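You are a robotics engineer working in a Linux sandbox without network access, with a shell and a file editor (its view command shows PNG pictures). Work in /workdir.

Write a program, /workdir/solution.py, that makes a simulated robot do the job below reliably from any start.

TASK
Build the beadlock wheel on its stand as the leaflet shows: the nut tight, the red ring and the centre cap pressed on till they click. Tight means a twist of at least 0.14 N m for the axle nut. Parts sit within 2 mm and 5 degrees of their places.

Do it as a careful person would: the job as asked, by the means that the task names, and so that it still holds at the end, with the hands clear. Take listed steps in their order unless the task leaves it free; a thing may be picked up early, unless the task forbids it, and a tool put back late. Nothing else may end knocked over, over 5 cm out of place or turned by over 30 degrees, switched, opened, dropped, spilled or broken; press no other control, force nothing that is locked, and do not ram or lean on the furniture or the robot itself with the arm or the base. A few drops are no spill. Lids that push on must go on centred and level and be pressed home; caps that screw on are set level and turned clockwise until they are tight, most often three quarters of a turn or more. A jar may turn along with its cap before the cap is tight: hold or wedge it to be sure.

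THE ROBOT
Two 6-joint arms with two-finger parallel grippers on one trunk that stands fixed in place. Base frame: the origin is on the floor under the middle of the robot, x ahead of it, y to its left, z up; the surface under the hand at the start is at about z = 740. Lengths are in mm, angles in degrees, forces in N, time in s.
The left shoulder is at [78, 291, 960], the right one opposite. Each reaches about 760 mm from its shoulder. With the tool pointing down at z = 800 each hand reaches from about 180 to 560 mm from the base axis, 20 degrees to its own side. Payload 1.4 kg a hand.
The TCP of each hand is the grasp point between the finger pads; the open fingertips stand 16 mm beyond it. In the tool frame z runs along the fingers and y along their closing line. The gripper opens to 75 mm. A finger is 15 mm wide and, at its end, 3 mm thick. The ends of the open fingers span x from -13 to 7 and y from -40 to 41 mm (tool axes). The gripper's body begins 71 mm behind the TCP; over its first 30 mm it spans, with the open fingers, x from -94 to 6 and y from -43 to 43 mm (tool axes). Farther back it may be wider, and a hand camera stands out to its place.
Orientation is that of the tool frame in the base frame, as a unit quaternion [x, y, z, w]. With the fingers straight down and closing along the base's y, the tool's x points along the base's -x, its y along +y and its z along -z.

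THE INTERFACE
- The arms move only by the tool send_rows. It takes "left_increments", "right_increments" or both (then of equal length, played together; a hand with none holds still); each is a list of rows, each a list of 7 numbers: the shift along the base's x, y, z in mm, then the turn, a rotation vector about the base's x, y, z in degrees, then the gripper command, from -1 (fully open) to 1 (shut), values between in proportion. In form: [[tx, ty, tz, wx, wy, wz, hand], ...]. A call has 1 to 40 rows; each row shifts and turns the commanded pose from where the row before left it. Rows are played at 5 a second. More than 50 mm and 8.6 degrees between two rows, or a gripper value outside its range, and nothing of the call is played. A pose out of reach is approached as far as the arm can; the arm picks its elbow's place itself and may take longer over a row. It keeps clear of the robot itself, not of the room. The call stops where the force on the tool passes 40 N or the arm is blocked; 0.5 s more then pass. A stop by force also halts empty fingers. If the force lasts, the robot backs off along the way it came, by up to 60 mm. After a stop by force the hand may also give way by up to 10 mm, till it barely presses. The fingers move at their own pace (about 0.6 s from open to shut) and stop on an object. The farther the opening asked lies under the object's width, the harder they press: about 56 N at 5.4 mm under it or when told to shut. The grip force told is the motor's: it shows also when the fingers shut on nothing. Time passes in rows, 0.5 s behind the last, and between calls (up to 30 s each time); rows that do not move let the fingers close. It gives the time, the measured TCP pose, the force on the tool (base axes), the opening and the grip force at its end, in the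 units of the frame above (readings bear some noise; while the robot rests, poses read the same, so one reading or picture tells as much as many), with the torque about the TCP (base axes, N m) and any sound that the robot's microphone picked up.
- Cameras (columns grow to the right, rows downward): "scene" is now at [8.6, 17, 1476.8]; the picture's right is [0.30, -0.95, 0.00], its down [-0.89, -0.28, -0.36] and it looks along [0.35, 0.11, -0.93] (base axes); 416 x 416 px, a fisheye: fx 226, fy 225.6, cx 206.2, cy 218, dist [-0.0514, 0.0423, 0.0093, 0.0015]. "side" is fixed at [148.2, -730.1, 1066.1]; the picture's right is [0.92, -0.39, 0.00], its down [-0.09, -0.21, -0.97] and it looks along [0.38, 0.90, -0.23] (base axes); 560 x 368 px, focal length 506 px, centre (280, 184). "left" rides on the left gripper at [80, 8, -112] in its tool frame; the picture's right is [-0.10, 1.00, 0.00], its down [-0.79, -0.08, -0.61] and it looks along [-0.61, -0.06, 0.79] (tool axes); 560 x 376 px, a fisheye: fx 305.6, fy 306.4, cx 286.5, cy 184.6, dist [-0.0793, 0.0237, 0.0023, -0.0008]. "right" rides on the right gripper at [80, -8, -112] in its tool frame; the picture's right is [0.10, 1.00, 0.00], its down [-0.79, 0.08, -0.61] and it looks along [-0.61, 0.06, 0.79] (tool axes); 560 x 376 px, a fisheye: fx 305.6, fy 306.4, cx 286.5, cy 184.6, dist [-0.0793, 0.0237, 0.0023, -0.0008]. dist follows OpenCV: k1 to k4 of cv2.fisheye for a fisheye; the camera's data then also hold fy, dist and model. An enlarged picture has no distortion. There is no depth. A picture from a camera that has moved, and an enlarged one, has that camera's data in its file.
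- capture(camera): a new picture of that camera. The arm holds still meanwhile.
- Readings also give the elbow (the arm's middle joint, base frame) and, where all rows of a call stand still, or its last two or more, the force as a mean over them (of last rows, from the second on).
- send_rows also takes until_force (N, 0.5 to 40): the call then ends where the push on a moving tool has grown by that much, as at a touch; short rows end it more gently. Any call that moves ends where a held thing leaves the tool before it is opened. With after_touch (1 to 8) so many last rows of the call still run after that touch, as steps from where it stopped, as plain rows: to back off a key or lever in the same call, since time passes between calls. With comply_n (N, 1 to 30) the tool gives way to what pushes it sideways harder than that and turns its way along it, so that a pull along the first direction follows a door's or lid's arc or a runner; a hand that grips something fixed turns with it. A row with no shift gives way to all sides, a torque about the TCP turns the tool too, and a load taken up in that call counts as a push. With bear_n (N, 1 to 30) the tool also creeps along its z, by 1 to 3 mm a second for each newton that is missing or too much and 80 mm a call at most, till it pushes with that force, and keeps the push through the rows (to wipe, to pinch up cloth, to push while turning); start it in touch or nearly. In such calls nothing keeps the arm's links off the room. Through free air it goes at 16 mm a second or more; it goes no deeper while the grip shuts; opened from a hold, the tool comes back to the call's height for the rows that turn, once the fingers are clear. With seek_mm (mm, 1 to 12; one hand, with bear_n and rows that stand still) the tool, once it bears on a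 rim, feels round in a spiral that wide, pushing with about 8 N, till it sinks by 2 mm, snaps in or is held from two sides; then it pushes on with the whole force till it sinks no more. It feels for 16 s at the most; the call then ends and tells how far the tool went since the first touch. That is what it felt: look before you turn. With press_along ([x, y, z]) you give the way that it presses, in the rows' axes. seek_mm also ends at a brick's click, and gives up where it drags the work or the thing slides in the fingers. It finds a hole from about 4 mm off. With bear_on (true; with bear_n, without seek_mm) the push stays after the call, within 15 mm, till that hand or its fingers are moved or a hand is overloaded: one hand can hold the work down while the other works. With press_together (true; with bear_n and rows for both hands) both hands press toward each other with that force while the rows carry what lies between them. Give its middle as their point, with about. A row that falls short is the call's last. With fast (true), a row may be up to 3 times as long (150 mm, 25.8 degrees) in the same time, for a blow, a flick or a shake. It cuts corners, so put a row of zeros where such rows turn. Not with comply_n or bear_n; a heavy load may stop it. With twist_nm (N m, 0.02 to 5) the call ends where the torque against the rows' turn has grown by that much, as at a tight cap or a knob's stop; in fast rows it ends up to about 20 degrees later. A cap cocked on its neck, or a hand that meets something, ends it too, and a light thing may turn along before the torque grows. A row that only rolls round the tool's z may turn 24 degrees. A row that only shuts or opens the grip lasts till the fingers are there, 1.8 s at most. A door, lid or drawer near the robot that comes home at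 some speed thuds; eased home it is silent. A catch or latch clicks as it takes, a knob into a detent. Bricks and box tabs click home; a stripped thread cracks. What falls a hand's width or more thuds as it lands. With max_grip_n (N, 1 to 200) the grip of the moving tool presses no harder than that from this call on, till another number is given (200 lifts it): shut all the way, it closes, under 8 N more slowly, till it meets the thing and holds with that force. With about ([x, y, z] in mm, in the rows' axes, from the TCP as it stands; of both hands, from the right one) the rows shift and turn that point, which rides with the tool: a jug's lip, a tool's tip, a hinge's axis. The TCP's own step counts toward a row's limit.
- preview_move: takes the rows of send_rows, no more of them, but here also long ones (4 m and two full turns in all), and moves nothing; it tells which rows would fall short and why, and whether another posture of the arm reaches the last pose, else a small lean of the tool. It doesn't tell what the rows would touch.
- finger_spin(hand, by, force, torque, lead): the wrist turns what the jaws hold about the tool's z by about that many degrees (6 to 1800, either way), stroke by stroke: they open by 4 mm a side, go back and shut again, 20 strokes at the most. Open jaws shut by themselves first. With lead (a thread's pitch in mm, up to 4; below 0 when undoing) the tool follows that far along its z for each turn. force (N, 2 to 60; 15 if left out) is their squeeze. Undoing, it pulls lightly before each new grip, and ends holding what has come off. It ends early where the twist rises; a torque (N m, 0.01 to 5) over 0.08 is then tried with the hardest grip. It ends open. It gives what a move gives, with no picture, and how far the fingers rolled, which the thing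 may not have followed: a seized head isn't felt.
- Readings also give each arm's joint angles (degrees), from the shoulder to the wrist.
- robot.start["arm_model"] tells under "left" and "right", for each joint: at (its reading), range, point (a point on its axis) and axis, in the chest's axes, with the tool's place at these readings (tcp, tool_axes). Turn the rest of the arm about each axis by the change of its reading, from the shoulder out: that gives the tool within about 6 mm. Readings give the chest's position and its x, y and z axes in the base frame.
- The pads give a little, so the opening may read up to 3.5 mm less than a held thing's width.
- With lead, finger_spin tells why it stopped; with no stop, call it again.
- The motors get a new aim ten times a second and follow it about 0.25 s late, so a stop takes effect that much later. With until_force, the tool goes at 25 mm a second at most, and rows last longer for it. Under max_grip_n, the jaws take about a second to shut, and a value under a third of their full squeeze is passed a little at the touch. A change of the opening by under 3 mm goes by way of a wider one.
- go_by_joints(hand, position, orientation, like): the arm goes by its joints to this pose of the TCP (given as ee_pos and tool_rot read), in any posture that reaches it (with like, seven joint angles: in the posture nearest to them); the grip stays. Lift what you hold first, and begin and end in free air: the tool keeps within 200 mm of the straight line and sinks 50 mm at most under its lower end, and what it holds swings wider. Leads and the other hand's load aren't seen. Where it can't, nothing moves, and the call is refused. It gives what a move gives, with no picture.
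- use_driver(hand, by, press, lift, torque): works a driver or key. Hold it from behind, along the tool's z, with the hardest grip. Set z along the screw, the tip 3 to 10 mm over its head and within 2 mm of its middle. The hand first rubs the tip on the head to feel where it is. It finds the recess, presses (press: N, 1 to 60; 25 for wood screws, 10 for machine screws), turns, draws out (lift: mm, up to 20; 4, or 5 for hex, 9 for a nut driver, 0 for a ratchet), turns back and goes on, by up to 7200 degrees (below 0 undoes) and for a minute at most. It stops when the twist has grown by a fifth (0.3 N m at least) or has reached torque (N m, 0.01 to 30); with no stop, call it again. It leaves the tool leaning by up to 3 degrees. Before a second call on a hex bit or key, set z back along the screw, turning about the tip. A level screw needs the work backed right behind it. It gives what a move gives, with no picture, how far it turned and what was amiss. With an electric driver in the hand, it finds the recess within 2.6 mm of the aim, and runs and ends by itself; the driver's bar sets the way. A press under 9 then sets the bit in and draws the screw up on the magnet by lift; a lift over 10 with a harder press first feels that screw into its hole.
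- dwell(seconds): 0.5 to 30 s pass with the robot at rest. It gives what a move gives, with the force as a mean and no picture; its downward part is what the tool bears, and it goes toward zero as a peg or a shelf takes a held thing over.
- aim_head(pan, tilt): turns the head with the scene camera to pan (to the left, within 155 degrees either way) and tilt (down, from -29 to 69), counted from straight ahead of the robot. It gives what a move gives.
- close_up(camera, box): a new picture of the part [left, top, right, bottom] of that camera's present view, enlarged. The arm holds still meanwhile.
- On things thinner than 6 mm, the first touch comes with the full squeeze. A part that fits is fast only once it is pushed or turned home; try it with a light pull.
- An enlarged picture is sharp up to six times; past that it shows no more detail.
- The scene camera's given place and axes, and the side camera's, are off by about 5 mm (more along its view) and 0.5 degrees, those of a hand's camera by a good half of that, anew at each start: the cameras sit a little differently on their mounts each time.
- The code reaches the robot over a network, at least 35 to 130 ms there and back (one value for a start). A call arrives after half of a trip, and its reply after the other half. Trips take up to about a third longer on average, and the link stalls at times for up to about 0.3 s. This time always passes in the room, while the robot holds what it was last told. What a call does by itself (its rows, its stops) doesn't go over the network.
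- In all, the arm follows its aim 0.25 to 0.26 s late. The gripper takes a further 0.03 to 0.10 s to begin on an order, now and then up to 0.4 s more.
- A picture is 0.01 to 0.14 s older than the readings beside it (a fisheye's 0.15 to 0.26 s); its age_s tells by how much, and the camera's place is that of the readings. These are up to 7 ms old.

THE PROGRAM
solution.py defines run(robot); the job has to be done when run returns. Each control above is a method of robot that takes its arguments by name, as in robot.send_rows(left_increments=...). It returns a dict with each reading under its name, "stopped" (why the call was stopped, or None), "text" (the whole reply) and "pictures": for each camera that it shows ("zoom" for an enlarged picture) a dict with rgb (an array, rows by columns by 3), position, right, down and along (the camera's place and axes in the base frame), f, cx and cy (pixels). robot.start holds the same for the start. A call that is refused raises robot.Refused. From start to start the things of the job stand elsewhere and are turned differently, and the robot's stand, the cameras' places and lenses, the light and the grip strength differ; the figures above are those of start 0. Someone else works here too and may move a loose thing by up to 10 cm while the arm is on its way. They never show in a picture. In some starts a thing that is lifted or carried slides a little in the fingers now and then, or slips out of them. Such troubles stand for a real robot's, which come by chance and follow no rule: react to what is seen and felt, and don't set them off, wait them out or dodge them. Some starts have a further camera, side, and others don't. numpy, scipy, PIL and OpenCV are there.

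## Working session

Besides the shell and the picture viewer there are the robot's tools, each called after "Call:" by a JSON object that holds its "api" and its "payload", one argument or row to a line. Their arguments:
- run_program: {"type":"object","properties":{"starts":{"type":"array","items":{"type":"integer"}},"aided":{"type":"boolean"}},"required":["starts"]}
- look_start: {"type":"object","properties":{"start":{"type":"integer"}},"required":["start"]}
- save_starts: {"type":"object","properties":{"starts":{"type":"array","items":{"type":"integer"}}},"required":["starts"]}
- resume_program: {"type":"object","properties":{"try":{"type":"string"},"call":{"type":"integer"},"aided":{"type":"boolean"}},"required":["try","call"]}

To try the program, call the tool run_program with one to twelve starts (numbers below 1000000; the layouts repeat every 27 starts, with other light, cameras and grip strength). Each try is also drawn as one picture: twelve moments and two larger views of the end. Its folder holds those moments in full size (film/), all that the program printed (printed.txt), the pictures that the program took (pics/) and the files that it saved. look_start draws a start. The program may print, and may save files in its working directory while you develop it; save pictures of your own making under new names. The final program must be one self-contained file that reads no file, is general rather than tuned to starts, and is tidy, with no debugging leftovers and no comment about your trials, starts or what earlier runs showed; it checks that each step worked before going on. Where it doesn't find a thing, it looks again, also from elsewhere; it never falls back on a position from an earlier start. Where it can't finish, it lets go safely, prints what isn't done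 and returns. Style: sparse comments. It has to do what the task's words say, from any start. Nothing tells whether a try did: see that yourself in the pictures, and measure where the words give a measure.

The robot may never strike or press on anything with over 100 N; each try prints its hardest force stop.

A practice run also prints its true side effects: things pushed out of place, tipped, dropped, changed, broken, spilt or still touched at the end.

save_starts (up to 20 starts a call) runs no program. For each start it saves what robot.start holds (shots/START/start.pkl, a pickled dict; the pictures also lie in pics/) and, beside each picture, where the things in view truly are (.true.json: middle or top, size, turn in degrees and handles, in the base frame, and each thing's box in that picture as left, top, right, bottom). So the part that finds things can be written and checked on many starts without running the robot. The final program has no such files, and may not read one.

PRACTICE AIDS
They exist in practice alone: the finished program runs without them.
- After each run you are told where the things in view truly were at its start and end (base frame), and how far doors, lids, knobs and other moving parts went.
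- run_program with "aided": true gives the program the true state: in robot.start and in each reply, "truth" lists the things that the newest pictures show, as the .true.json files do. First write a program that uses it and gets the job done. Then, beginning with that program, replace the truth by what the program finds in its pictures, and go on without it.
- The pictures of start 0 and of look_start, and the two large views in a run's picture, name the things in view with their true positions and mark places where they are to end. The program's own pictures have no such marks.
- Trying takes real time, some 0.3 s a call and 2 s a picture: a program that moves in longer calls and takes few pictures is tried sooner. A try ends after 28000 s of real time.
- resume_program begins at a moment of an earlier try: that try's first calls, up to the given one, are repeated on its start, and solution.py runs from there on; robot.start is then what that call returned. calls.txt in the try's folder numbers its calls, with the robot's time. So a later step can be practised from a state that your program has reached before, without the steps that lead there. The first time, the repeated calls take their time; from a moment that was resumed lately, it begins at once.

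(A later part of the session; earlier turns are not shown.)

Call:
{"api": "run_program", "payload": {
  "starts": [219,230,223],
  "aided": true
}}

```text
start 219: the program crashed; ended at 21 s after 27 calls; force stops 0; side effects: none; picture: runs/048_start219/film.png
truly, at the start (base frame, mm): hexagon hub middle [313.0, -21.0, 758.0], turned 0.0 degrees; back rim half middle [535.0, -67.0, 748.0], turned -177.0 degrees; brass weight ring middle [462.0, -73.0, 753.0], turned -90.0 degrees; crawler tyre middle [511.0, 242.0, 762.0], turned -9.0 degrees; front rim half middle [359.0, 215.0, 753.0], turned -47.0 degrees; axle nut middle [322.0, -71.0, 748.0], turned -4.0 degrees; beadlock ring middle [358.0, -165.0, 743.0], turned -108.0 degrees; centre cap middle [356.0, 72.0, 745.0], turned 86.0 degrees; brown mailer left front ear middle [323.0, -473.0, 741.0], turned to -0.0 degrees (shut 90.0, open 0.0); brown mailer front wall middle [322.0, -580.0, 741.0], turned to 0.0 degrees (shut 90.0, open 0.0); brown mailer left outer wall middle [402.0, -463.0, 741.0], turned to -0.0 degrees (shut 90.0, open 0.0); brown mailer left wall top middle [402.0, -430.0, 741.0], turned to -0.0 degrees (shut 90.0, open 0.0); brown mailer left inner wall middle [402.0, -399.0, 741.0], turned to -0.0 degrees (shut 90.0, open 0.0); brown mailer middle [402.0, -580.0, 741.0], turned -90.0 degrees; brown mailer left back ear middle [481.0, -473.0, 741.0], turned to 0.0 degrees (shut 90.0, open 0.0); printed bumper middle [420.0, -285.0, 749.0], turned -6.0 degrees
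truly, at the end (base frame, mm): hexagon hub middle [313.0, -21.0, 758.0], turned 0.0 degrees; back rim half middle [535.0, -67.0, 748.0], turned -177.0 degrees; brass weight ring middle [462.0, -73.0, 753.0], turned -90.0 degrees; crawler tyre middle [511.0, 242.0, 762.0], turned -9.0 degrees; front rim half middle [359.0, 215.0, 753.0], turned -47.0 degrees; axle nut middle [322.0, -71.0, 748.0], turned -4.0 degrees; beadlock ring middle [358.0, -165.0, 743.0], turned -108.0 degrees; centre cap middle [356.0, 72.0, 745.0], turned 86.0 degrees; wheel stand middle [465.0, 65.0, 776.0], turned -90.0 degrees; wheel leaflet middle [760.0, 57.0, 873.0], turned -93.0 degrees; brown mailer left front ear middle [323.0, -473.0, 741.0], turned to -0.0 degrees (shut 90.0, open 0.0); brown mailer left inner wall middle [402.0, -399.0, 741.0], turned to -0.0 degrees (shut 90.0, open 0.0); printed bumper middle [420.0, -285.0, 749.0], turned -6.0 degrees; brown mailer left wall top middle [402.0, -430.0, 741.0], turned to -0.0 degrees (shut 90.0, open 0.0); brown mailer left outer wall middle [402.0, -463.0, 741.0], turned to -0.0 degrees (shut 90.0, open 0.0); brown mailer front wall middle [322.0, -580.0, 741.0], turned to 0.0 degrees (shut 90.0, open 0.0)
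truly, parts that move: brown mailer left front ear turns from 90 (shut) to 0 (open) degrees: -0 at the start, -0 to -0 on the way, -0 at the end; brown mailer front wall turns from 90 (shut) to 0 (open) degrees: 0 at the start, 0 to 0 on the way, 0 at the end; brown mailer left outer wall turns from 90 (shut) to 0 (open) degrees: -0 at the start, -0 to -0 on the way, -0 at the end; brown mailer left wall top turns from 90 (shut) to 0 (open) degrees: -0 at the start, -0 to -0 on the way, -0 at the end; brown mailer left inner wall turns from 90 (shut) to 0 (open) degrees: -0 at the start, -0 to -0 on the way, -0 at the end; brown mailer left back ear turns from 90 (shut) to 0 (open) degrees: 0 at the start, 0 to 0 on the way, 0 at the end; door lever turns from 0 (shut) to 40 (open) degrees: -0 at the start, -0 to -0 on the way, -0 at the end; door turns from 0 (shut) to 100 (open) degrees: 0 at the start, 0 to 0 on the way, 0 at the end
Traceback (most recent call last):
  File "solution.py", line 2045, in run
    job=Job(timed(robot));job.begin();real=job.find
                          ~~~~~~~~~^^
  File "solution.py", line 1991, in begin
    self.use(arm)
    ~~~~~~~~^^^^^
  File "solution.py", line 1480, in use
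    self.eyes.anchor(arm)
    ~~~~~~~~~~~~~~~~^^^^^
  File "solution.py", line 1235, in anchor
    stand, score = find_upright(close.placed(found[0] @ wide.pose.inv() @ close.pose), room.stack(), room.stand, 45, count=5)
                   ~~~~~~~~~~~~^^^^^^^^^^^^^^^^^^^^^^^^^^^^^^^^^^^^^^^^^^^^^^^^^^^^^^^^^^^^^^^^^^^^^^^^^^^^^^^^^^^^^^^^^^^^^^
  File "solution.py", line 504, in find_upright
    middle = shape.middle(pose)
             ^^^^^^^^^^^^
AttributeError: 'Group' object has no attribute 'middle'

start 230: the program crashed; ended at 22 s after 27 calls; force stops 0; side effects: none; picture: runs/048_start230/film.png
truly, at the start (base frame, mm): hexagon hub middle [494.0, 89.0, 758.0], turned 180.0 degrees; back rim half middle [332.0, -6.0, 748.0], turned -158.0 degrees; brass weight ring middle [423.0, 112.0, 753.0], turned 161.0 degrees; crawler tyre middle [626.0, 52.0, 762.0], turned -157.0 degrees; front rim half middle [432.0, -185.0, 753.0], turned -141.0 degrees; axle nut middle [391.0, 29.0, 748.0], turned -155.0 degrees; beadlock ring middle [310.0, -195.0, 743.0], turned 89.0 degrees; centre cap middle [479.0, 186.0, 745.0], turned 36.0 degrees; door middle [334.0, 687.0, 999.0], turned to 0.0 degrees (shut 0.0, open 100.0); printed bumper middle [202.0, -251.0, 749.0], turned -51.0 degrees; door lever middle [538.0, 483.0, 1021.0], turned to -0.0 degrees (shut 0.0, open 40.0); wheel stand middle [481.0, -35.0, 776.0], turned -135.0 degrees; wheel leaflet middle [677.0, -228.0, 873.0], turned -144.0 degrees; brown mailer left inner wall middle [108.0, -319.0, 741.0], turned to -0.0 degrees (shut 90.0, open 0.0); brown mailer left lid wing middle [163.0, -490.0, 741.0], turned to 0.0 degrees (shut 90.0, open 0.0)
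truly, at the end (base frame, mm): hexagon hub middle [494.0, 89.0, 758.0], turned 180.0 degrees; back rim half middle [332.0, -6.0, 748.0], turned -158.0 degrees; brass weight ring middle [423.0, 112.0, 753.0], turned 161.0 degrees; crawler tyre middle [626.0, 52.0, 762.0], turned -157.0 degrees; front rim half middle [432.0, -185.0, 753.0], turned -141.0 degrees; axle nut middle [391.0, 29.0, 748.0], turned -155.0 degrees; beadlock ring middle [310.0, -195.0, 743.0], turned 89.0 degrees; centre cap middle [479.0, 186.0, 745.0], turned 36.0 degrees; wheel stand middle [481.0, -35.0, 776.0], turned -135.0 degrees; wheel leaflet middle [677.0, -228.0, 873.0], turned -144.0 degrees; door lever middle [538.0, 483.0, 1021.0], turned to -0.0 degrees (shut 0.0, open 40.0); printed bumper middle [202.0, -251.0, 749.0], turned -51.0 degrees; door middle [334.0, 687.0, 999.0], turned to 0.0 degrees (shut 0.0, open 100.0)
truly, parts that move: door turns from 0 (shut) to 100 (open) degrees: 0 at the start, 0 to 0 on the way, 0 at the end; door lever turns from 0 (shut) to 40 (open) degrees: -0 at the start, -0 to -0 on the way, -0 at the end; brown mailer left inner wall turns from 90 (shut) to 0 (open) degrees: -0 at the start, -0 to -0 on the way, -0 at the end; brown mailer left lid wing turns from 90 (shut) to 0 (open) degrees: 0 at the start, 0 to 0 on the way, 0 at the end; brown mailer back wall turns from 90 (shut) to 0 (open) degrees: -0 at the start, -0 to -0 on the way, -0 at the end; brown mailer lid turns from 90 (shut) to 0 (open) degrees: -0 at the start, -0 to -0 on the way, -0 at the end
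Traceback (most recent call last):
  File "solution.py", line 2045, in run
    job=Job(timed(robot));job.begin();real=job.find
                          ~~~~~~~~~^^
  File "solution.py", line 1991, in begin
    self.use(arm)
    ~~~~~~~~^^^^^
  File "solution.py", line 1480, in use
    self.eyes.anchor(arm)
    ~~~~~~~~~~~~~~~~^^^^^
  File "solution.py", line 1235, in anchor
    stand, score = find_upright(close.placed(found[0] @ wide.pose.inv() @ close.pose), room.stack(), room.stand, 45, count=5)
                   ~~~~~~~~~~~~^^^^^^^^^^^^^^^^^^^^^^^^^^^^^^^^^^^^^^^^^^^^^^^^^^^^^^^^^^^^^^^^^^^^^^^^^^^^^^^^^^^^^^^^^^^^^^
  File "solution.py", line 504, in find_upright
    middle = shape.middle(pose)
             ^^^^^^^^^^^^
AttributeError: 'Group' object has no attribute 'middle'

start 223: the program crashed; ended at 23 s after 27 calls; force stops 0; side effects: none; picture: runs/048_start223/film.png
truly, at the start (base frame, mm): hexagon hub middle [485.0, -81.0, 758.0], turned -61.0 degrees; back rim half middle [301.0, 45.0, 748.0], turned 126.0 degrees; brass weight ring middle [394.0, 136.0, 753.0], turned -19.0 degrees; crawler tyre middle [645.0, 83.0, 762.0], turned -133.0 degrees; front rim half middle [251.0, -89.0, 753.0], turned 172.0 degrees; axle nut middle [569.0, 198.0, 748.0], turned 88.0 degrees; beadlock ring middle [586.0, -56.0, 743.0], turned 58.0 degrees; centre cap middle [368.0, -158.0, 745.0], turned 112.0 degrees; printed bumper middle [202.0, -180.0, 749.0], turned -51.0 degrees; wheel stand middle [481.0, 35.0, 776.0], turned -135.0 degrees; brown mailer left inner wall middle [108.0, -248.0, 741.0], turned to -0.0 degrees (shut 90.0, open 0.0); brown mailer left lid wing middle [163.0, -420.0, 741.0], turned to 0.0 degrees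 (shut 90.0, open 0.0)
truly, at the end (base frame, mm): hexagon hub middle [485.0, -81.0, 758.0], turned -61.0 degrees; back rim half middle [301.0, 45.0, 748.0], turned 126.0 degrees; brass weight ring middle [394.0, 136.0, 753.0], turned -19.0 degrees; crawler tyre middle [645.0, 83.0, 762.0], turned -133.0 degrees; front rim half middle [251.0, -89.0, 753.0], turned 172.0 degrees; axle nut middle [569.0, 198.0, 748.0], turned 88.0 degrees; beadlock ring middle [586.0, -56.0, 743.0], turned 58.0 degrees; centre cap middle [368.0, -158.0, 745.0], turned 112.0 degrees; wheel stand middle [481.0, 35.0, 776.0], turned -135.0 degrees; brown mailer left lid wing middle [163.0, -420.0, 741.0], turned to 0.0 degrees (shut 90.0, open 0.0); brown mailer left inner wall middle [108.0, -248.0, 741.0], turned to -0.0 degrees (shut 90.0, open 0.0); printed bumper middle [202.0, -180.0, 749.0], turned -51.0 degrees; brown mailer lid middle [93.0, -489.0, 741.0], turned to -0.0 degrees (shut 90.0, open 0.0); wheel leaflet middle [713.0, -190.0, 873.0], turned -138.0 degrees; brown mailer back wall middle [37.0, -433.0, 741.0], turned to -0.0 degrees (shut 90.0, open 0.0); brown mailer tuck flap middle [146.0, -542.0, 741.0], turned to -0.0 degrees (shut 90.0, open 0.0)
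truly, parts that move: brown mailer left inner wall turns from 90 (shut) to 0 (open) degrees: -0 at the start, -0 to -0 on the way, -0 at the end; brown mailer left lid wing turns from 90 (shut) to 0 (open) degrees: 0 at the start, 0 to 0 on the way, 0 at the end; door lever turns from 0 (shut) to 40 (open) degrees: -0 at the start, -0 to -0 on the way, -0 at the end; door turns from 0 (shut) to 100 (open) degrees: 0 at the start, 0 to 0 on the way, 0 at the end; brown mailer lid turns from 90 (shut) to 0 (open) degrees: -0 at the start, -0 to -0 on the way, -0 at the end; brown mailer tuck flap turns from 90 (shut) to 0 (open) degrees: -0 at the start, -0 to -0 on the way, -0 at the end; brown mailer front wall turns from 90 (shut) to 0 (open) degrees: 0 at the start, 0 to 0 on the way, 0 at the end; brown mailer back wall turns from 90 (shut) to 0 (open) degrees: -0 at the start, -0 to -0 on the way, -0 at the end
Traceback (most recent call last):
  File "solution.py", line 2045, in run
    job=Job(timed(robot));job.begin();real=job.find
                          ~~~~~~~~~^^
  File "solution.py", line 1991, in begin
    self.use(arm)
    ~~~~~~~~^^^^^
  File "solution.py", line 1480, in use
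    self.eyes.anchor(arm)
    ~~~~~~~~~~~~~~~~^^^^^
  File "solution.py", line 1235, in anchor
    stand, score = find_upright(close.placed(found[0] @ wide.pose.inv() @ close.pose), room.stack(), room.stand, 45, count=5)
                   ~~~~~~~~~~~~^^^^^^^^^^^^^^^^^^^^^^^^^^^^^^^^^^^^^^^^^^^^^^^^^^^^^^^^^^^^^^^^^^^^^^^^^^^^^^^^^^^^^^^^^^^^^^
  File "solution.py", line 504, in find_upright
    middle = shape.middle(pose)
             ^^^^^^^^^^^^
AttributeError: 'Group' object has no attribute 'middle'
```

```bash
cd /workdir && ls && wc -l base.py grid.py model.py parts.py sight.py arm.py plan.py bench.py job.py dev.py && cat build.sh final.sh
```

```text
D.pkl
H.pkl
__pycache__
arm.py
arm_044.txt
arm_old.txt
base.py
bench.py
bench_042.txt
bench_044.txt
bench_045.txt
bench_046.txt
bk47
build.sh
d_t1.py
d_topple.py
dev.py
dev0.py
devdata.py
e1.py
e10.py
e11.py
e12.py
e13.py
e14.py
e15.py
e16.py
e17.py
e18.py
e19.py
e2.py
e3.py
e4.py
e5.py
e6.py
e7.py
e8.py
e9.py
ed.py
ehelp.py
final.sh
grid.py
job.py
job_029.txt
job_035.txt
job_042.txt
job_044.txt
job_045.txt
job_046.txt
job_old.txt
lay.py
lay2.py
lg.sh
mock.py
model.py
mont.py
o0.txt
o1.txt
parts.py
pics
plan.py
resume.py
runs
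shots
sight.py
solution.py
start0
t1.py
t10.py
t11.py
t12.py
t13.py
t14.py
t15.py
t16.py
t17.py
t18.py
t19.py
t2.py
t20.py
t21.py
t22.out
t22.py
t23.py
t24.py
t25.py
t26.py
t27.py
t28.py
t3.py
t30.py
t31.py
t32.py
t33.py
t34.py
t35.py
t36.py
t37.py
t38.py
t39.py
t4.py
t40.py
t41.py
t42.py
t43.py
t44.py
t45.py
t46.py
t47.py
t48.py
t49.py
t5.py
t50.py
t6.py
t7.py
t8.py
t9.py
t_right.py
t_stand.py
t_stand2.py
t_v.py
util.py
v
  157 base.py
   92 grid.py
  282 model.py
   42 parts.py
   64 sight.py
  265 arm.py
  228 plan.py
  244 bench.py
  604 job.py
   44 dev.py
 2022 total
#!/bin/bash
cd /workdir; cat base.py grid.py model.py parts.py sight.py arm.py plan.py bench.py "$@" > solution.py; python3 -m py_compile solution.py
#!/bin/bash
# builds the final solution.py: the sources without the logging calls
cd /workdir; cat base.py grid.py model.py parts.py sight.py arm.py plan.py bench.py job.py | grep -vE '^\s*(note|show|dump)\(' | sed 's/Job(timed(robot))/Job(robot)/' > solution.py
python3 -m py_compile solution.py; grep -nE 'note\(|show\(|dump\(|timed' solution.py; wc solution.py
```

```bash
cd /workdir && cat base.py model.py
```

```text
import contextlib
import copy
import itertools

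import numpy as np
import cv2
from scipy.spatial.transform import Rotation as Rot

UP = np.array([0.0, 0.0, 1.0])
TABLE = 740.0


def unit(v):
    return np.asarray(v, float) / np.linalg.norm(v)


def turn(vec_deg):
    return cv2.Rodrigues(np.radians(np.asarray(vec_deg, float)))[0]


def turn_of(matrix):
    return Rot.from_matrix(matrix).as_rotvec(degrees=True)


def tool_axes(heading, lean):
    """Fingers down, leaning out by `lean` toward `heading`, closing across it."""
    return turn([0, 0, heading]) @ turn([0, -lean, 0]) @ np.diag([-1.0, 1.0, -1.0])


class Pose:
    def __init__(self, p, R=None):
        self.p = np.array(p, float)
        self.R = np.eye(3) if R is None else np.array(R, float)

    def __matmul__(self, other):
        return Pose(self.p + self.R @ other.p, self.R @ other.R)

    def inv(self):
        return Pose(-self.R.T @ self.p, self.R.T)

    def at(self, pts):
        return np.asarray(pts, float) @ self.R.T + self.p

    def local(self, pts):
        return (np.asarray(pts, float) - self.p) @ self.R

    def shifted(self, d):
        return Pose(self.p + d, self.R)

    def turned(self, vec_deg, about):
        S = turn(vec_deg)
        return Pose(about + S @ (self.p - about), S @ self.R)

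    def to(self, other):
        """The shift and the turn that lead to another pose."""
        return np.r_[other.p - self.p, turn_of(other.R @ self.R.T)]

    def plus(self, step):
        return Pose(self.p + step[:3], turn(step[3:]) @ self.R)

    @property
    def tilt(self):
        return np.degrees(np.arccos(np.clip(self.R[2, 2], -1, 1)))

    @property
    def toward(self):
        """The heading that the z axis leans toward."""
        return np.degrees(np.arctan2(self.R[1, 2], self.R[0, 2]))

    @property
    def yaw(self):
        return np.degrees(np.arctan2(self.R[1, 0] - self.R[0, 1], self.R[0, 0] + self.R[1, 1]))


class Cam:
    def __init__(self, pic):
        self.rgb = pic.get("rgb")
        self.p = np.array(pic["position"], float)
        u, _, vt = np.linalg.svd(np.array([pic["right"], pic["down"], pic["along"]], float).T)
        self.R = u @ vt
        self.f = np.array([pic["f"], pic.get("fy", pic["f"])], float)
        self.c = np.array([pic["cx"], pic["cy"]], float)
        self.k = np.array(pic["dist"], float) if pic.get("model") == "fisheye" else None

    def pixels(self, pts):
        v = (np.asarray(pts, float) - self.p) @ self.R
        if self.k is None:
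            return v[..., :2] / v[..., 2:] * self.f + self.c
        r = np.hypot(v[..., 0], v[..., 1]) + 1e-9
        t = np.arctan2(r, v[..., 2])
        t = t * (1 + sum(k * t ** (2 * i + 2) for i, k in enumerate(self.k)))
        return v[..., :2] * (t / r)[..., None] * self.f + self.c

    def rays(self, uv):
        m = (np.asarray(uv, float) - self.c) / self.f
        if self.k is None:
            v = np.concatenate([m, np.ones_like(m[..., :1])], -1)
        else:
            ts = np.linspace(0, 1.4, 300)
            r = np.linalg.norm(m, axis=-1, keepdims=True) + 1e-9
            t = np.interp(r, ts * (1 + sum(k * ts ** (2 * i + 2) for i, k in enumerate(self.k))), ts)
            v = np.concatenate([m / r * np.sin(t), np.cos(t)], -1)
        return v / np.linalg.norm(v, axis=-1, keepdims=True) @ self.R.T

    def on_plane(self, uv, z):
        d = self.rays(uv)
        return self.p + d * ((z - self.p[2]) / np.minimum(d[..., 2:], -1e-3))

    def placed(self, pose):
        other = copy.copy(self)
        other.p, other.R = pose.p, pose.R
        return other

    @property
    def pose(self):
        return Pose(self.p, self.R)


class Kinematics:
    def __init__(self, model, chest):
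        keep = [0, 1, 3, 4, 5, 6]
        self.q0 = np.array(model["at"], float)[keep]
        self.lim = np.array(model["range"], float)[keep]
        self.lim[2, 0] = 16
        self.pts = np.array(model["point"], float)[keep] + chest
        self.axes = np.array([unit(a) for a in np.array(model["axis"], float)[keep]])
        self.tcp = np.array(model["tcp"], float) + chest
        u, _, vt = np.linalg.svd(np.array(model["tool_axes"], float).T)
        self.R0 = u @ vt

    def forward(self, q):
        """The tool's pose, and a point and the direction of each joint's axis."""
        R, t = np.eye(3), np.zeros(3)
        pts, axes = [], []
        for a, p, d in zip(self.axes, self.pts, np.radians(q - self.q0)):
            pts.append(R @ p + t)
            axes.append(R @ a)
            S = cv2.Rodrigues(a * d)[0]
            t = R @ (p - S @ p) + t
            R = R @ S
        return Pose(R @ self.tcp + t, R @ self.R0), np.array(pts), np.array(axes)

    def inverse(self, goal, q):
        q, last = np.array(q, float), np.inf
        for i in range(50):
            now, pts, axes = self.forward(q)
            e = np.r_[goal.p - now.p, 200 * cv2.Rodrigues(goal.R @ now.R.T)[0].ravel()]
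            miss = np.linalg.norm(e)
            if miss < 0.02:
                return q
            if i > 8 and miss > 0.98 * last:
                break
            last = miss
            J = np.c_[np.cross(axes, now.p - pts), 200 * axes].T
            dq = np.degrees(np.linalg.solve(J.T @ J + 30 * np.eye(6), J.T @ e))
            q = np.clip(q + dq * min(1, 30 / np.abs(dq).max()), *self.lim.T)
        return None


def circle(r, z, centre=(0, 0), gap=1.2):
    a = np.linspace(0, 2 * np.pi, int(np.clip(2 * np.pi * r / gap, 20, 110)), endpoint=False)
    return np.c_[centre[0] + r * np.cos(a), centre[1] + r * np.sin(a), np.full(len(a), z), -np.sin(a), np.cos(a), 0 * a]


def segment(a, b, gap=1.0):
    a, b = np.array(a, float), np.array(b, float)
    n = max(2, int(np.linalg.norm(b - a) / gap))
    t = (np.arange(n) + 0.5) / n
    return np.c_[a + np.outer(t, b - a), np.tile(unit(b - a), (n, 1))]


def hex_corners(flats, z):
    a = np.radians(np.arange(6) * 60)
    return np.c_[flats / np.sqrt(3) * np.cos(a), flats / np.sqrt(3) * np.sin(a), np.full(6, z)]


def hexagon(flats, z, gap=0.6):
    c = hex_corners(flats, z)
    return np.vstack([segment(c[i - 1], c[i], gap) for i in range(6)])


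def web(z):
    """The hexagon of a rim half and the six holes round it."""
    holes = [circle(3.5, z, (14 * np.cos(a), 14 * np.sin(a))) for a in np.radians(np.arange(30, 360, 60))]
    return np.vstack([hexagon(14.4, z), *holes])


class Shape:
    """A turned part: its section (r, z), the circles and walls that show as edges, and edges that turn with it."""

    def __init__(self, section, rings, walls=(), marks=None, sixfold=False, hex_above=None):
        self.section = np.array(section, float)
        self.radius, self.height = self.section.max(0)
        self.rings, self.walls, self.sixfold, self.hex_above = rings, walls, sixfold, hex_above
        self.marks = np.zeros((0, 6)) if marks is None else marks
        self.solid = np.zeros((int(self.height * 5) + 8, int(self.radius * 5) + 8), np.uint8)
        cv2.fillPoly(self.solid, [np.round((self.section + [0, 0.6]) * 5 * 16).astype(np.int32)], 1, shift=4)
        self.solid = cv2.erode(self.solid, np.ones((3, 3), np.uint8)).astype(bool)

    def middle(self, pose):
        return pose.at([0, 0, self.height / 2])

    def levels(self, pose):
        """The heights of the part's lowest and highest points."""
        across, along = (self.section * [np.sin(np.radians(pose.tilt)), pose.R[2, 2]]).T
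        return pose.p[2] + (along - across).min(), pose.p[2] + (along + across).max()

    def inside(self, pts):
        r, z = np.hypot(pts[..., 0], pts[..., 1]), pts[..., 2]
        if self.hex_above is not None:
            x, y = np.abs(pts[..., 0]), np.abs(pts[..., 1])
            r = np.where((z > self.hex_above) & (r > 5), np.maximum(y, 0.866 * x + 0.5 * y), r)
        i = np.clip(z * 5 + 3.5, 0, self.solid.shape[0] - 1).astype(int)
        return self.solid[i, np.minimum(r * 5 + 0.5, self.solid.shape[1] - 1).astype(int)]

    def hides(self, pose, pts, eye):
        a, e = pose.local(pts), pose.local(eye)
        d = e - a
        d /= np.linalg.norm(d, axis=1, keepdims=True)
        mid = np.array([0, 0, self.height / 2]) - a
        along = (mid * d).sum(1)
        span = self.radius ** 2 + self.height ** 2 / 4 - (mid * mid).sum(1) + along ** 2
        near = np.nonzero(span > 0)[0]
        half = np.sqrt(span[near])
        lo, hi = np.maximum(along[near] - half, 0.4), np.maximum(along[near] + half, 0.4)
        t = lo[:, None] + (hi - lo)[:, None] * np.linspace(0, 1, 70) ** 1.5
        out = np.zeros(len(a), bool)
        out[near] = self.inside(a[near, None] + t[..., None] * d[near, None]).any(1)
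        return out

    def edges(self, pose, eye, marks=True):
        out = [circle(r, z) for r, z in self.rings]
        e = pose.local(eye)
        for (r0, z0), (r1, z1) in self.walls:
            reach = r0 + (r1 - r0) / (z1 - z0) * (e[2] - z0)
            if abs(reach) < np.hypot(e[0], e[1]):
                for side in (-1, 1):
                    a = np.arctan2(e[1], e[0]) + side * np.arccos(reach / np.hypot(e[0], e[1]))
                    out.append(segment([r0 * np.cos(a), r0 * np.sin(a), z0], [r1 * np.cos(a), r1 * np.sin(a), z1], 0.8))
        out = np.vstack(out + [self.marks] * marks)
        return pose.at(out[:, :3]), out[:, 3:] @ pose.R.T


class Group:
    """Parts that stand on one another, seen as one body; only the first one's marks are used."""

    def __init__(self, members):
        self.members, self.height, self.sixfold, self.marks = members, 100, False, members[0][0].marks

    def edges(self, pose, eye, marks=True):
        found = [shape.edges(pose @ at, eye, i == 0) for i, (shape, at) in enumerate(self.members)]
        return tuple(np.vstack(column) for column in zip(*found))

    def hides(self, pose, pts, eye):
        return np.any([shape.hides(pose @ at, pts, eye) for shape, at in self.members], axis=0)


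class Picture(Cam):
    """A picture with its colour gradients and the logarithm of its camera's colour cast."""

    def __init__(self, pic, tint=np.zeros(3)):
        super().__init__(pic)
        g = cv2.GaussianBlur(np.log(self.rgb.astype(np.float32) + 12), (0, 0), 0.9)
        self.gx, self.gy = cv2.Sobel(g, -1, 1, 0, scale=1 / 8), cv2.Sobel(g, -1, 0, 1, scale=1 / 8)
        self.hand, self.tint = None, tint

    def sample(self, image, uv):
        uv = uv.astype(np.float32)
        return cv2.remap(image, uv[..., 0], uv[..., 1], cv2.INTER_LINEAR, borderMode=cv2.BORDER_REPLICATE)

    def mark_fingers(self, mount, gap):
        mask, cam = np.zeros(self.rgb.shape[:2], np.uint8), self.placed(mount)
        for side in (-1, 1):
            corners = [[(x, side * (gap / 2 + y), z) for x in xs for y in (0, t)] for z, *xs, t in FINGER]
            for a, b in zip(corners, corners[1:]):
                cv2.fillConvexPoly(mask, cv2.convexHull(cam.pixels(a + b).round().astype(np.int32)), 1)
        self.hand = mount.inv(), gap, cv2.dilate(mask, np.ones((7, 7), np.uint8))

    def behind_fingers(self, pts, uv):
        if self.hand is None or not len(pts):
            return np.zeros(len(pts), bool)
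        tool, gap, mask = self.hand
        aside = np.abs((self.pose @ tool).local(pts)[:, 1])
        return (mask[uv[:, 1].astype(int), uv[:, 0].astype(int)] > 0) & ((aside > gap / 2 - 0.6) | (gap < 12))

    def within(self, uv, margin=3):
        return ((uv > margin) & (uv < np.array(self.rgb.shape[1::-1]) - 1 - margin)).all(-1)

    def in_view(self, pts):
        uv = self.pixels(pts)
        ok = self.within(uv) & ((pts - self.p) @ self.R[:, 2] > 5)
        ok[ok] = ~self.behind_fingers(pts[ok], uv[ok])
        return uv, ok

    def shows(self, shape, pose):
        return self.in_view(shape.edges(pose, self.p)[0])[1].mean() > 0.7

    def colour(self, pts):
        uv, ok = self.in_view(pts)
        return np.median(np.log(self.sample(self.rgb, uv[ok, None])[:, 0] + 6.0), 0) - self.tint if ok.mean() > 0.3 else None

    def balance(self, pts, hue):
        """Finds the colour cast by points of a known hue, and gives it."""
        seen = self.colour(pts)
        if seen is not None:
            self.tint = self.tint + seen - hue - (seen - hue).mean()
        return self.tint

    def visible(self, shape, pose, others=(), marks=True):
        pts, dirs = shape.edges(pose, self.p, marks)
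        uv, ok = self.in_view(pts)
        for body, where in [(shape, pose), *others]:
            ok[ok] = ~body.hides(where, pts[ok], self.p)
        t = self.pixels(pts[ok] + 0.05 * dirs[ok]) - uv[ok]
        t /= np.linalg.norm(t, axis=1, keepdims=True) + 1e-12
        return pts[ok], uv[ok], np.c_[-t[:, 1], t[:, 0]]

    def crossings(self, uv, normal, span):
        """The four best edges met along each normal: their offsets in pixels and their clearness."""
        s = np.arange(-span, span + 0.1, 0.5)
        at = uv[:, None] + s[:, None] * normal[:, None]
        gx, gy = self.sample(self.gx, at), self.sample(self.gy, at)
        nx, ny = normal[:, 0, None, None], normal[:, 1, None, None]
        m = np.linalg.norm(gx * nx + gy * ny, axis=2)
        aside = np.linalg.norm(gy * nx - gx * ny, axis=2)
        a, b, c = m[:, :-2], m[:, 1:-1], m[:, 2:]
        clear = np.maximum(b - 2 * aside[:, 1:-1], 0) * ((b > a) & (b >= c))
        clear = clear ** 2 / (clear ** 2 + 0.03 ** 2) * (0.7 + 0.3 * np.tanh(b / 0.15))
        offset = s[1:-1] + 0.25 * (a - c) / np.minimum(a - 2 * b + c, -1e-6) * (clear > 0)
        top = np.argsort(-clear * (1 - 0.5 * np.abs(s[1:-1]) / span), axis=1)[:, :4]
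        return np.take_along_axis(offset, top, 1), np.take_along_axis(clear, top, 1)

    def edge_maps(self):
        """Twelve maps at half size, one for each way that an edge may run."""
        if not hasattr(self, "maps"):
            xx, yy, xy = ((a * b).sum(2) for a, b in ((self.gx, self.gx), (self.gy, self.gy), (self.gx, self.gy)))
            xx, yy, xy = (cv2.GaussianBlur(v, (0, 0), 0.8) for v in (xx, yy, xy))
            power = np.hypot(xx - yy, 2 * xy)
            ang = 0.5 * np.arctan2(2 * xy, xx - yy)
            clear = power / (power + 0.03 ** 2) * (0.7 + 0.3 * np.tanh(np.sqrt(power) / 0.15))
            self.maps = []
            for k in range(12):
                m = (clear * np.exp(6 * (np.cos(2 * (ang - k * np.pi / 12)) - 1))).astype(np.float32)
                m = cv2.resize(cv2.GaussianBlur(m, (0, 0), 1.0), None, fx=0.5, fy=0.5, interpolation=cv2.INTER_AREA)
                self.maps.append(m - 0.7 * cv2.blur(m, (21, 21)))
        return self.maps

    def slides(self, uv, normal, reach, count=3):
        """The shifts in pixels, at most `reach`, that lay an outline best on the picture's edges, with their merits."""
        n = int(min(reach / 2, 140)) + 1
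        maps = [np.pad(m, n) for m in self.edge_maps()]
        total = np.zeros((2 * n + 1, 2 * n + 1), np.float32)
        ways = np.round(np.arctan2(normal[:, 1], normal[:, 0]) / np.pi * 12).astype(int) % 12
        for (u, v), k in zip(np.round((uv - 0.5) / 2).astype(int), ways):
            total += maps[k][v:v + 2 * n + 1, u:u + 2 * n + 1]
        g = np.arange(-n, n + 1)
        total[np.hypot(*np.meshgrid(g, g)) > n] = -1e9
        v, u = np.nonzero((total == cv2.dilate(total, np.ones((5, 5), np.uint8))) & (total > -1e8))
        order = np.argsort(-total[v, u])[:count]
        return [(2.0 * np.array([u[i] - n, v[i] - n]), total[v[i], u[i]] / len(uv)) for i in order]


COARSE_TO_FINE = ((5, 4, 3), (3, 2.2, 1.6), (1.4, 1.0, 0.8, 0.8))


def refine(pic, shape, pose, doubt, others=(), marks=True, prior=None, frame=np.eye(3), widths=COARSE_TO_FINE[1:]):
    """Fits a pose to the edges; `doubt` is the freedom in mm and degrees about `frame`. Gives the pose and a score."""
    prior = prior or pose
    middle = [0, 0, shape.height / 2]
    scale = np.maximum(np.array(doubt, float), 1e-4)
    axes = np.kron(np.eye(2), frame) * scale
    score = 0.0
    for stage in widths:
        pts, uv, normal = pic.visible(shape, pose, others, marks)
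        if len(pts) < 20:
            return pose, 0.0
        offset, clear = pic.crossings(uv, normal, 3 * stage[0])
        centre = pose.at(middle)
        move = np.stack([((pic.pixels(pts + 0.05 * e) - uv) * normal).sum(1) / 0.05 for e in np.eye(3)], 1)
        J = np.c_[move, np.radians(np.cross(pts - centre, move))] @ axes
        away = np.linalg.solve(axes, np.r_[centre - prior.at(middle), turn_of(pose.R @ prior.R.T)])
        x = np.zeros(6)
        for width in np.repeat(stage, 3):
            res = offset - (J @ x)[:, None]
            like = clear * np.exp(-0.5 * (res / width) ** 2)
            w = like / (like.sum(1, keepdims=True) + 0.25) / (width ** 2 * 6)
            x += np.linalg.solve((J.T * w.sum(1)) @ J + np.eye(6), J.T @ (w * res).sum(1) - away - x)
        step = axes @ x
        pose = pose.turned(step[3:], centre).shifted(step[:3])
        score = (clear * np.exp(-0.5 * (offset - (J @ x)[:, None]) ** 2)).max(1).mean()
    return pose, float(score)


def best_yaw(pic, shape, pose, others=(), angles=np.arange(0, 60, 3)):
    """Turns a part about its axis till its hexagon and holes lie on edges."""
    only = copy.copy(shape)
    only.rings, only.walls = [], []
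    best = (-1, pose)
    for a in angles:
        trial = pose @ Pose([0, 0, 0], turn([0, 0, a]))
        _, uv, normal = pic.visible(only, trial, others)
        if len(uv) > 10:
            offset, clear = pic.crossings(uv, normal, 5)
            best = max(best, ((clear * np.exp(-0.5 * (offset / 1.5) ** 2)).max(1).mean(), trial), key=lambda b: b[0])
    return best[1]


def find_upright(pic, shape, pose, reach, others=(), count=3):
    """Looks for an upright part within `reach` mm of a pose, at that pose's height."""
    best = (pose, 0.0)
    for _ in range(2):
        middle = shape.middle(pose)
        px = pic.f[0] / np.linalg.norm(middle - pic.p)
        _, uv, normal = pic.visible(shape, pose, others, marks=not shape.sixfold)
        if len(uv) < 20:
            return best
        for shift, _ in pic.slides(uv, normal, reach * px, count):
            trial = pose.shifted(pic.on_plane(pic.pixels(middle) + shift, middle[2]) - middle)
            if shape.sixfold:
                trial = best_yaw(pic, shape, refine(pic, shape, trial, [5, 5, 0, 0, 0, 0], others, marks=False)[0], others)
            trial, score = refine(pic, shape, trial, [5, 5, 0, 0, 0, 10 * (len(shape.marks) > 0)], others)
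            best = max(best, (trial, score), key=lambda b: b[1])
        if np.linalg.norm(best[0].p - pose.p) < 4:
            break
        pose, reach, count = best[0], 5, 2
    return best


def fit_near(pic, shape, poses, prior, doubt, others=(), reach=0.0, frame=np.eye(3)):
    """The best fit from several first guesses, each slid across the view by up to `reach` mm."""
    starts = []
    for pose in poses:
        _, uv, normal = pic.visible(shape, pose, others)
        px = pic.f[0] / np.linalg.norm(shape.middle(pose) - pic.p)
        if len(uv) > 20:
            starts += [(merit, pose.shifted(pic.R @ np.r_[shift / px, 0])) for shift, merit in pic.slides(uv, normal, reach * px, 2)]
    starts = [poses[0]] + [pose for _, pose in sorted(starts, key=lambda start: -start[0])[:1 + (len(poses) > 1) * 3]]
    fits = [refine(pic, shape, pose, doubt, others, prior=prior, frame=frame, widths=COARSE_TO_FINE) for pose in starts]
    return max(fits, key=lambda fit: fit[1])
```

```bash
cd /workdir && cat parts.py sight.py
```

```text
def upright_edges(flats, z0, z1):
    return np.vstack([segment(c, c + [0, 0, z1 - z0]) for c in hex_corners(flats, z0)])


def plate_edges(x, y, z):
    return np.vstack([segment([s * x, 6 - y, z], [s * x, y - 6, z], 3) for s in (-1, 1)]
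                     + [segment([6 - x, s * y, z], [x - 6, s * y, z], 3) for s in (-1, 1)])


HUB = Shape([(3.3, 0), (11, 0), (11, 2.5), (7, 2.5), (7, 35.5), (3.3, 35.5)],
            [(11.1, 0.1), (10.8, 2.3), (3.5, 35.5)], [((11, 0), (11, 2.3))],
            np.vstack([hexagon(13.5, 35.3), hexagon(14, 2.7), upright_edges(14, 3, 35)]), sixfold=True, hex_above=2.5)
BACK = Shape([(7.5, 0), (28, 0), (28, 4), (25.6, 4), (25.6, 9), (23.9, 11), (21.9, 11), (21.9, 13.5), (20.4, 15), (7.5, 15)],
             [(28, 0.3), (28, 3.8), (25.6, 9), (23.9, 11), (21.9, 13.5), (20.4, 15)], [((28, 0), (28, 4))],
             web(15), sixfold=True)
TYRE = Shape([(25.8, 3), (38, 0), (49, 5), (53, 14), (53, 30), (49, 39), (38, 44), (25.8, 41)], [(25.8, 41), (25.8, 3)])
BRASS = Shape([(22.2, 0), (25.35, 0), (25.35, 26), (22.2, 26)],
              [(25.3, 0.7), (25.3, 25.1), (22.2, 25.1), (22.2, 0.7)], [((25.35, 0.7), (25.35, 25))])
FRONT = Shape([(7.5, 13), (18.9, 13), (18.9, 0), (20.4, 0), (21.9, 1.5), (21.9, 12), (23.9, 12), (25.6, 14), (25.6, 17), (28, 17),
               (28, 21), (21.7, 21), (21.7, 23.9), (20.6, 25), (19.4, 25), (18.3, 18), (7.5, 18)],
              [(18.9, 13), (18.9, 0), (21.9, 1.5), (23.9, 12), (25.6, 14), (28, 17.3), (27.8, 20.4), (21.7, 23.9), (19.4, 25), (18.3, 18)],
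              [((21.9, 1.5), (21.9, 11))], np.vstack([web(13), web(18)]), sixfold=True)
NUT = Shape([(3, 0), (10, 0), (10, 11.2), (9.2, 12), (6, 12), (6, 15.9), (4.9, 17), (3, 17)],
            [(9.8, 0.6), (9.6, 11.6), (6, 15.9), (3.4, 17)], [((9.9, 0.6), (9.9, 11.2)), ((6, 12), (6, 15.9))])
RING = Shape([(22.3, 0), (29, 0), (29, 6.2), (28.2, 7), (23.1, 7), (22.3, 6.2)],
             [(29, 0.8), (29, 6.2), (22.3, 6.2), (22.3, 0.8)], [((29, 0.8), (29, 6.2))])
CAP = Shape([(0, 0), (9.5, 0), (9.5, 8.7), (7.4, 11), (0, 11)], [(9.5, 0.3), (9.5, 8.7), (7.4, 11)], [((9.5, 0.3), (9.5, 8.7))])
AXLE = Shape([(0, 12), (9, 12), (9, 24.5), (3, 25), (3, 71.6), (1.7, 73), (0, 73)],
             [(9, 12.5), (8.8, 24.5), (1.8, 72.8)], [((9, 13), (9, 24.3)), ((3, 25), (3, 71.5))])
STAND = Shape(AXLE.section, AXLE.rings, AXLE.walls, np.vstack([plate_edges(52.95, 59.8, 12), plate_edges(54.4, 61.35, 11.45)]))

FINGER_OUTLINE = np.array([(8.6, 6.2, -16.4), (8.3, 5.7, -13.3), (5.55, 2.8, 14.5), (5.4, 1.9, 15.8), (5.55, 0, 14.5),
                           (-3.2, 0, 15), (-6.7, 0, 13.3), (-17.7, 0, 0.8)])
FINGER = np.array([(15.5, -6, 5.5, 2.5), (13, -8, 5.6, 3), (1, -17.7, 7, 4.5), (-14, -28, 8.4, 6), (-28, -36, 9.7, 12),
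                   (-42, -44, 11.5, 18), (-50, -55, 12, 22), (-71, -94, 12, 22)])  # z, x from, x to, thickness

NAMES = {HUB: "hub", BACK: "back rim half", TYRE: "tyre", BRASS: "brass ring", FRONT: "front rim half",
         NUT: "nut", RING: "red ring", CAP: "cap"}
SKINS = {HUB: [(5.2, 35.5), (2, 26), (2, 15)], BACK: [(9.5, 15), (19, 15)], TYRE: [(33, 43), (44, 42)], BRASS: [(23.8, 26)],
         FRONT: [(25, 21), (9.5, 18)], NUT: [(8, 12), (7, 8)], RING: [(23.8, 7), (27.6, 7)], CAP: [(4, 11)], STAND: [(30, 12), (45, 12)]}


def has_colour(pic, shape, pose):
    own = pic.colour(pose.at(np.vstack([circle(r, z, gap=6)[:, :3] for r, z in SKINS[shape]])))
    ground = pic.colour(pose.at(circle(90 if shape is STAND else max(shape.radius + 12, 32), 0, gap=6)[:, :3]))
    if own is None or ground is None:
        return False
    red, blue, bright = own[0] - own[1], own[2] - own[1], own.mean() - ground.mean()
    plain = abs(red) < 0.25 and abs(blue) < 0.25
    return {STAND: blue - red > 0.1 and bright < -0.1, NUT: red < -0.35 and blue > 0.3, RING: red > 0.7,
            BRASS: blue < -0.45 and 0 < red < 0.55, HUB: plain and bright > -0.7, FRONT: plain and bright > -0.6
            }.get(shape, plain and bright < -0.3)


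def grid_heading(pics):
    """The way that the mat's lines run, up to quarter turns."""
    places, along = [], []
    for pic in pics:
        _, normals, uv = ridge_points(pic)
        places.append(pic.on_plane(uv, TABLE))
        along.append(np.cross(normals @ pic.R.T, UP))
    places, along = np.vstack(places), np.vstack(along)
    along /= np.linalg.norm(along, axis=1, keepdims=True)

    def order(heading):
        return np.prod([abs(np.exp(2j * np.pi / PITCH * places[np.abs(along @ e) < 0.25] @ e).sum())
                        for e in turn([0, 0, heading]).T[:2]])

    return max(np.arange(-50, 40, 0.25), key=order)


def search(pics, shape, centre, reach, room=None, yaws=(0,)):
    """The best match for an upright part within `reach` of `centre`, where the room has space for it: pose and score."""
    peaks = []
    for pic, yaw in itertools.product(pics, yaws):
        stride = 0.13 * np.linalg.norm(centre - pic.p)
        steps = np.arange(-np.round(reach / stride), np.round(reach / stride) + 1) * stride
        for dx, dy in itertools.product(steps, steps):
            pose = Pose([centre[0] + dx, centre[1] + dy, TABLE], turn([0, 0, yaw]))
            middle = pose.at([0, 0, min(shape.height / 2, 15)])
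            depth = (middle - pic.p) @ pic.R[:, 2]
            if np.hypot(dx, dy) > reach + stride / 2 or depth < 60 or not pic.within(pic.pixels(middle), 12):
                continue
            _, uv, normal = pic.visible(shape, pose, marks=shape in (STAND, HUB))
            if len(uv) < 40:
                continue
            for shift, merit in pic.slides(uv, normal, 0.8 * stride * pic.f[0] / depth, 3):
                trial = pose.shifted(pic.on_plane(pic.pixels(middle) + shift, middle[2]) - middle)
                if np.linalg.norm((trial.p - centre)[:2]) < reach and (room is None or room.may_hold(shape, trial.p)):
                    peaks.append((merit, pic, trial))
    peaks = [(merit * (1 + has_colour(pic, shape, trial)), pic, trial)
             for merit, pic, trial in sorted(peaks, key=lambda peak: -peak[0])[:80] if pic.shows(shape, trial)]
    best, tried = (None, 0.0), []
    for _, pic, trial in sorted(peaks, key=lambda peak: -peak[0]):
        if len(tried) < (8 if shape is HUB else 5) and not any(pic is a and np.linalg.norm(b.to(trial)) < 6 for a, b in tried):
            tried.append((pic, trial))
            pose, score = find_upright(pic, shape, trial, 6, count=2)
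            if room is None or room.may_hold(shape, pose.p):
                best = max(best, (pose, score * (1 + has_colour(pic, shape, pose)) / 2), key=lambda fit: fit[1])
    return best


ATTITUDES = [turn([0, 0, toward]) @ turn([0, tilt, 0]) @ turn([0, 0, 30]) for tilt in np.linspace(0, 180, 9)
             for toward in np.linspace(0, 360, 1 + int(17 * np.sin(np.radians(tilt))), endpoint=False)]
```

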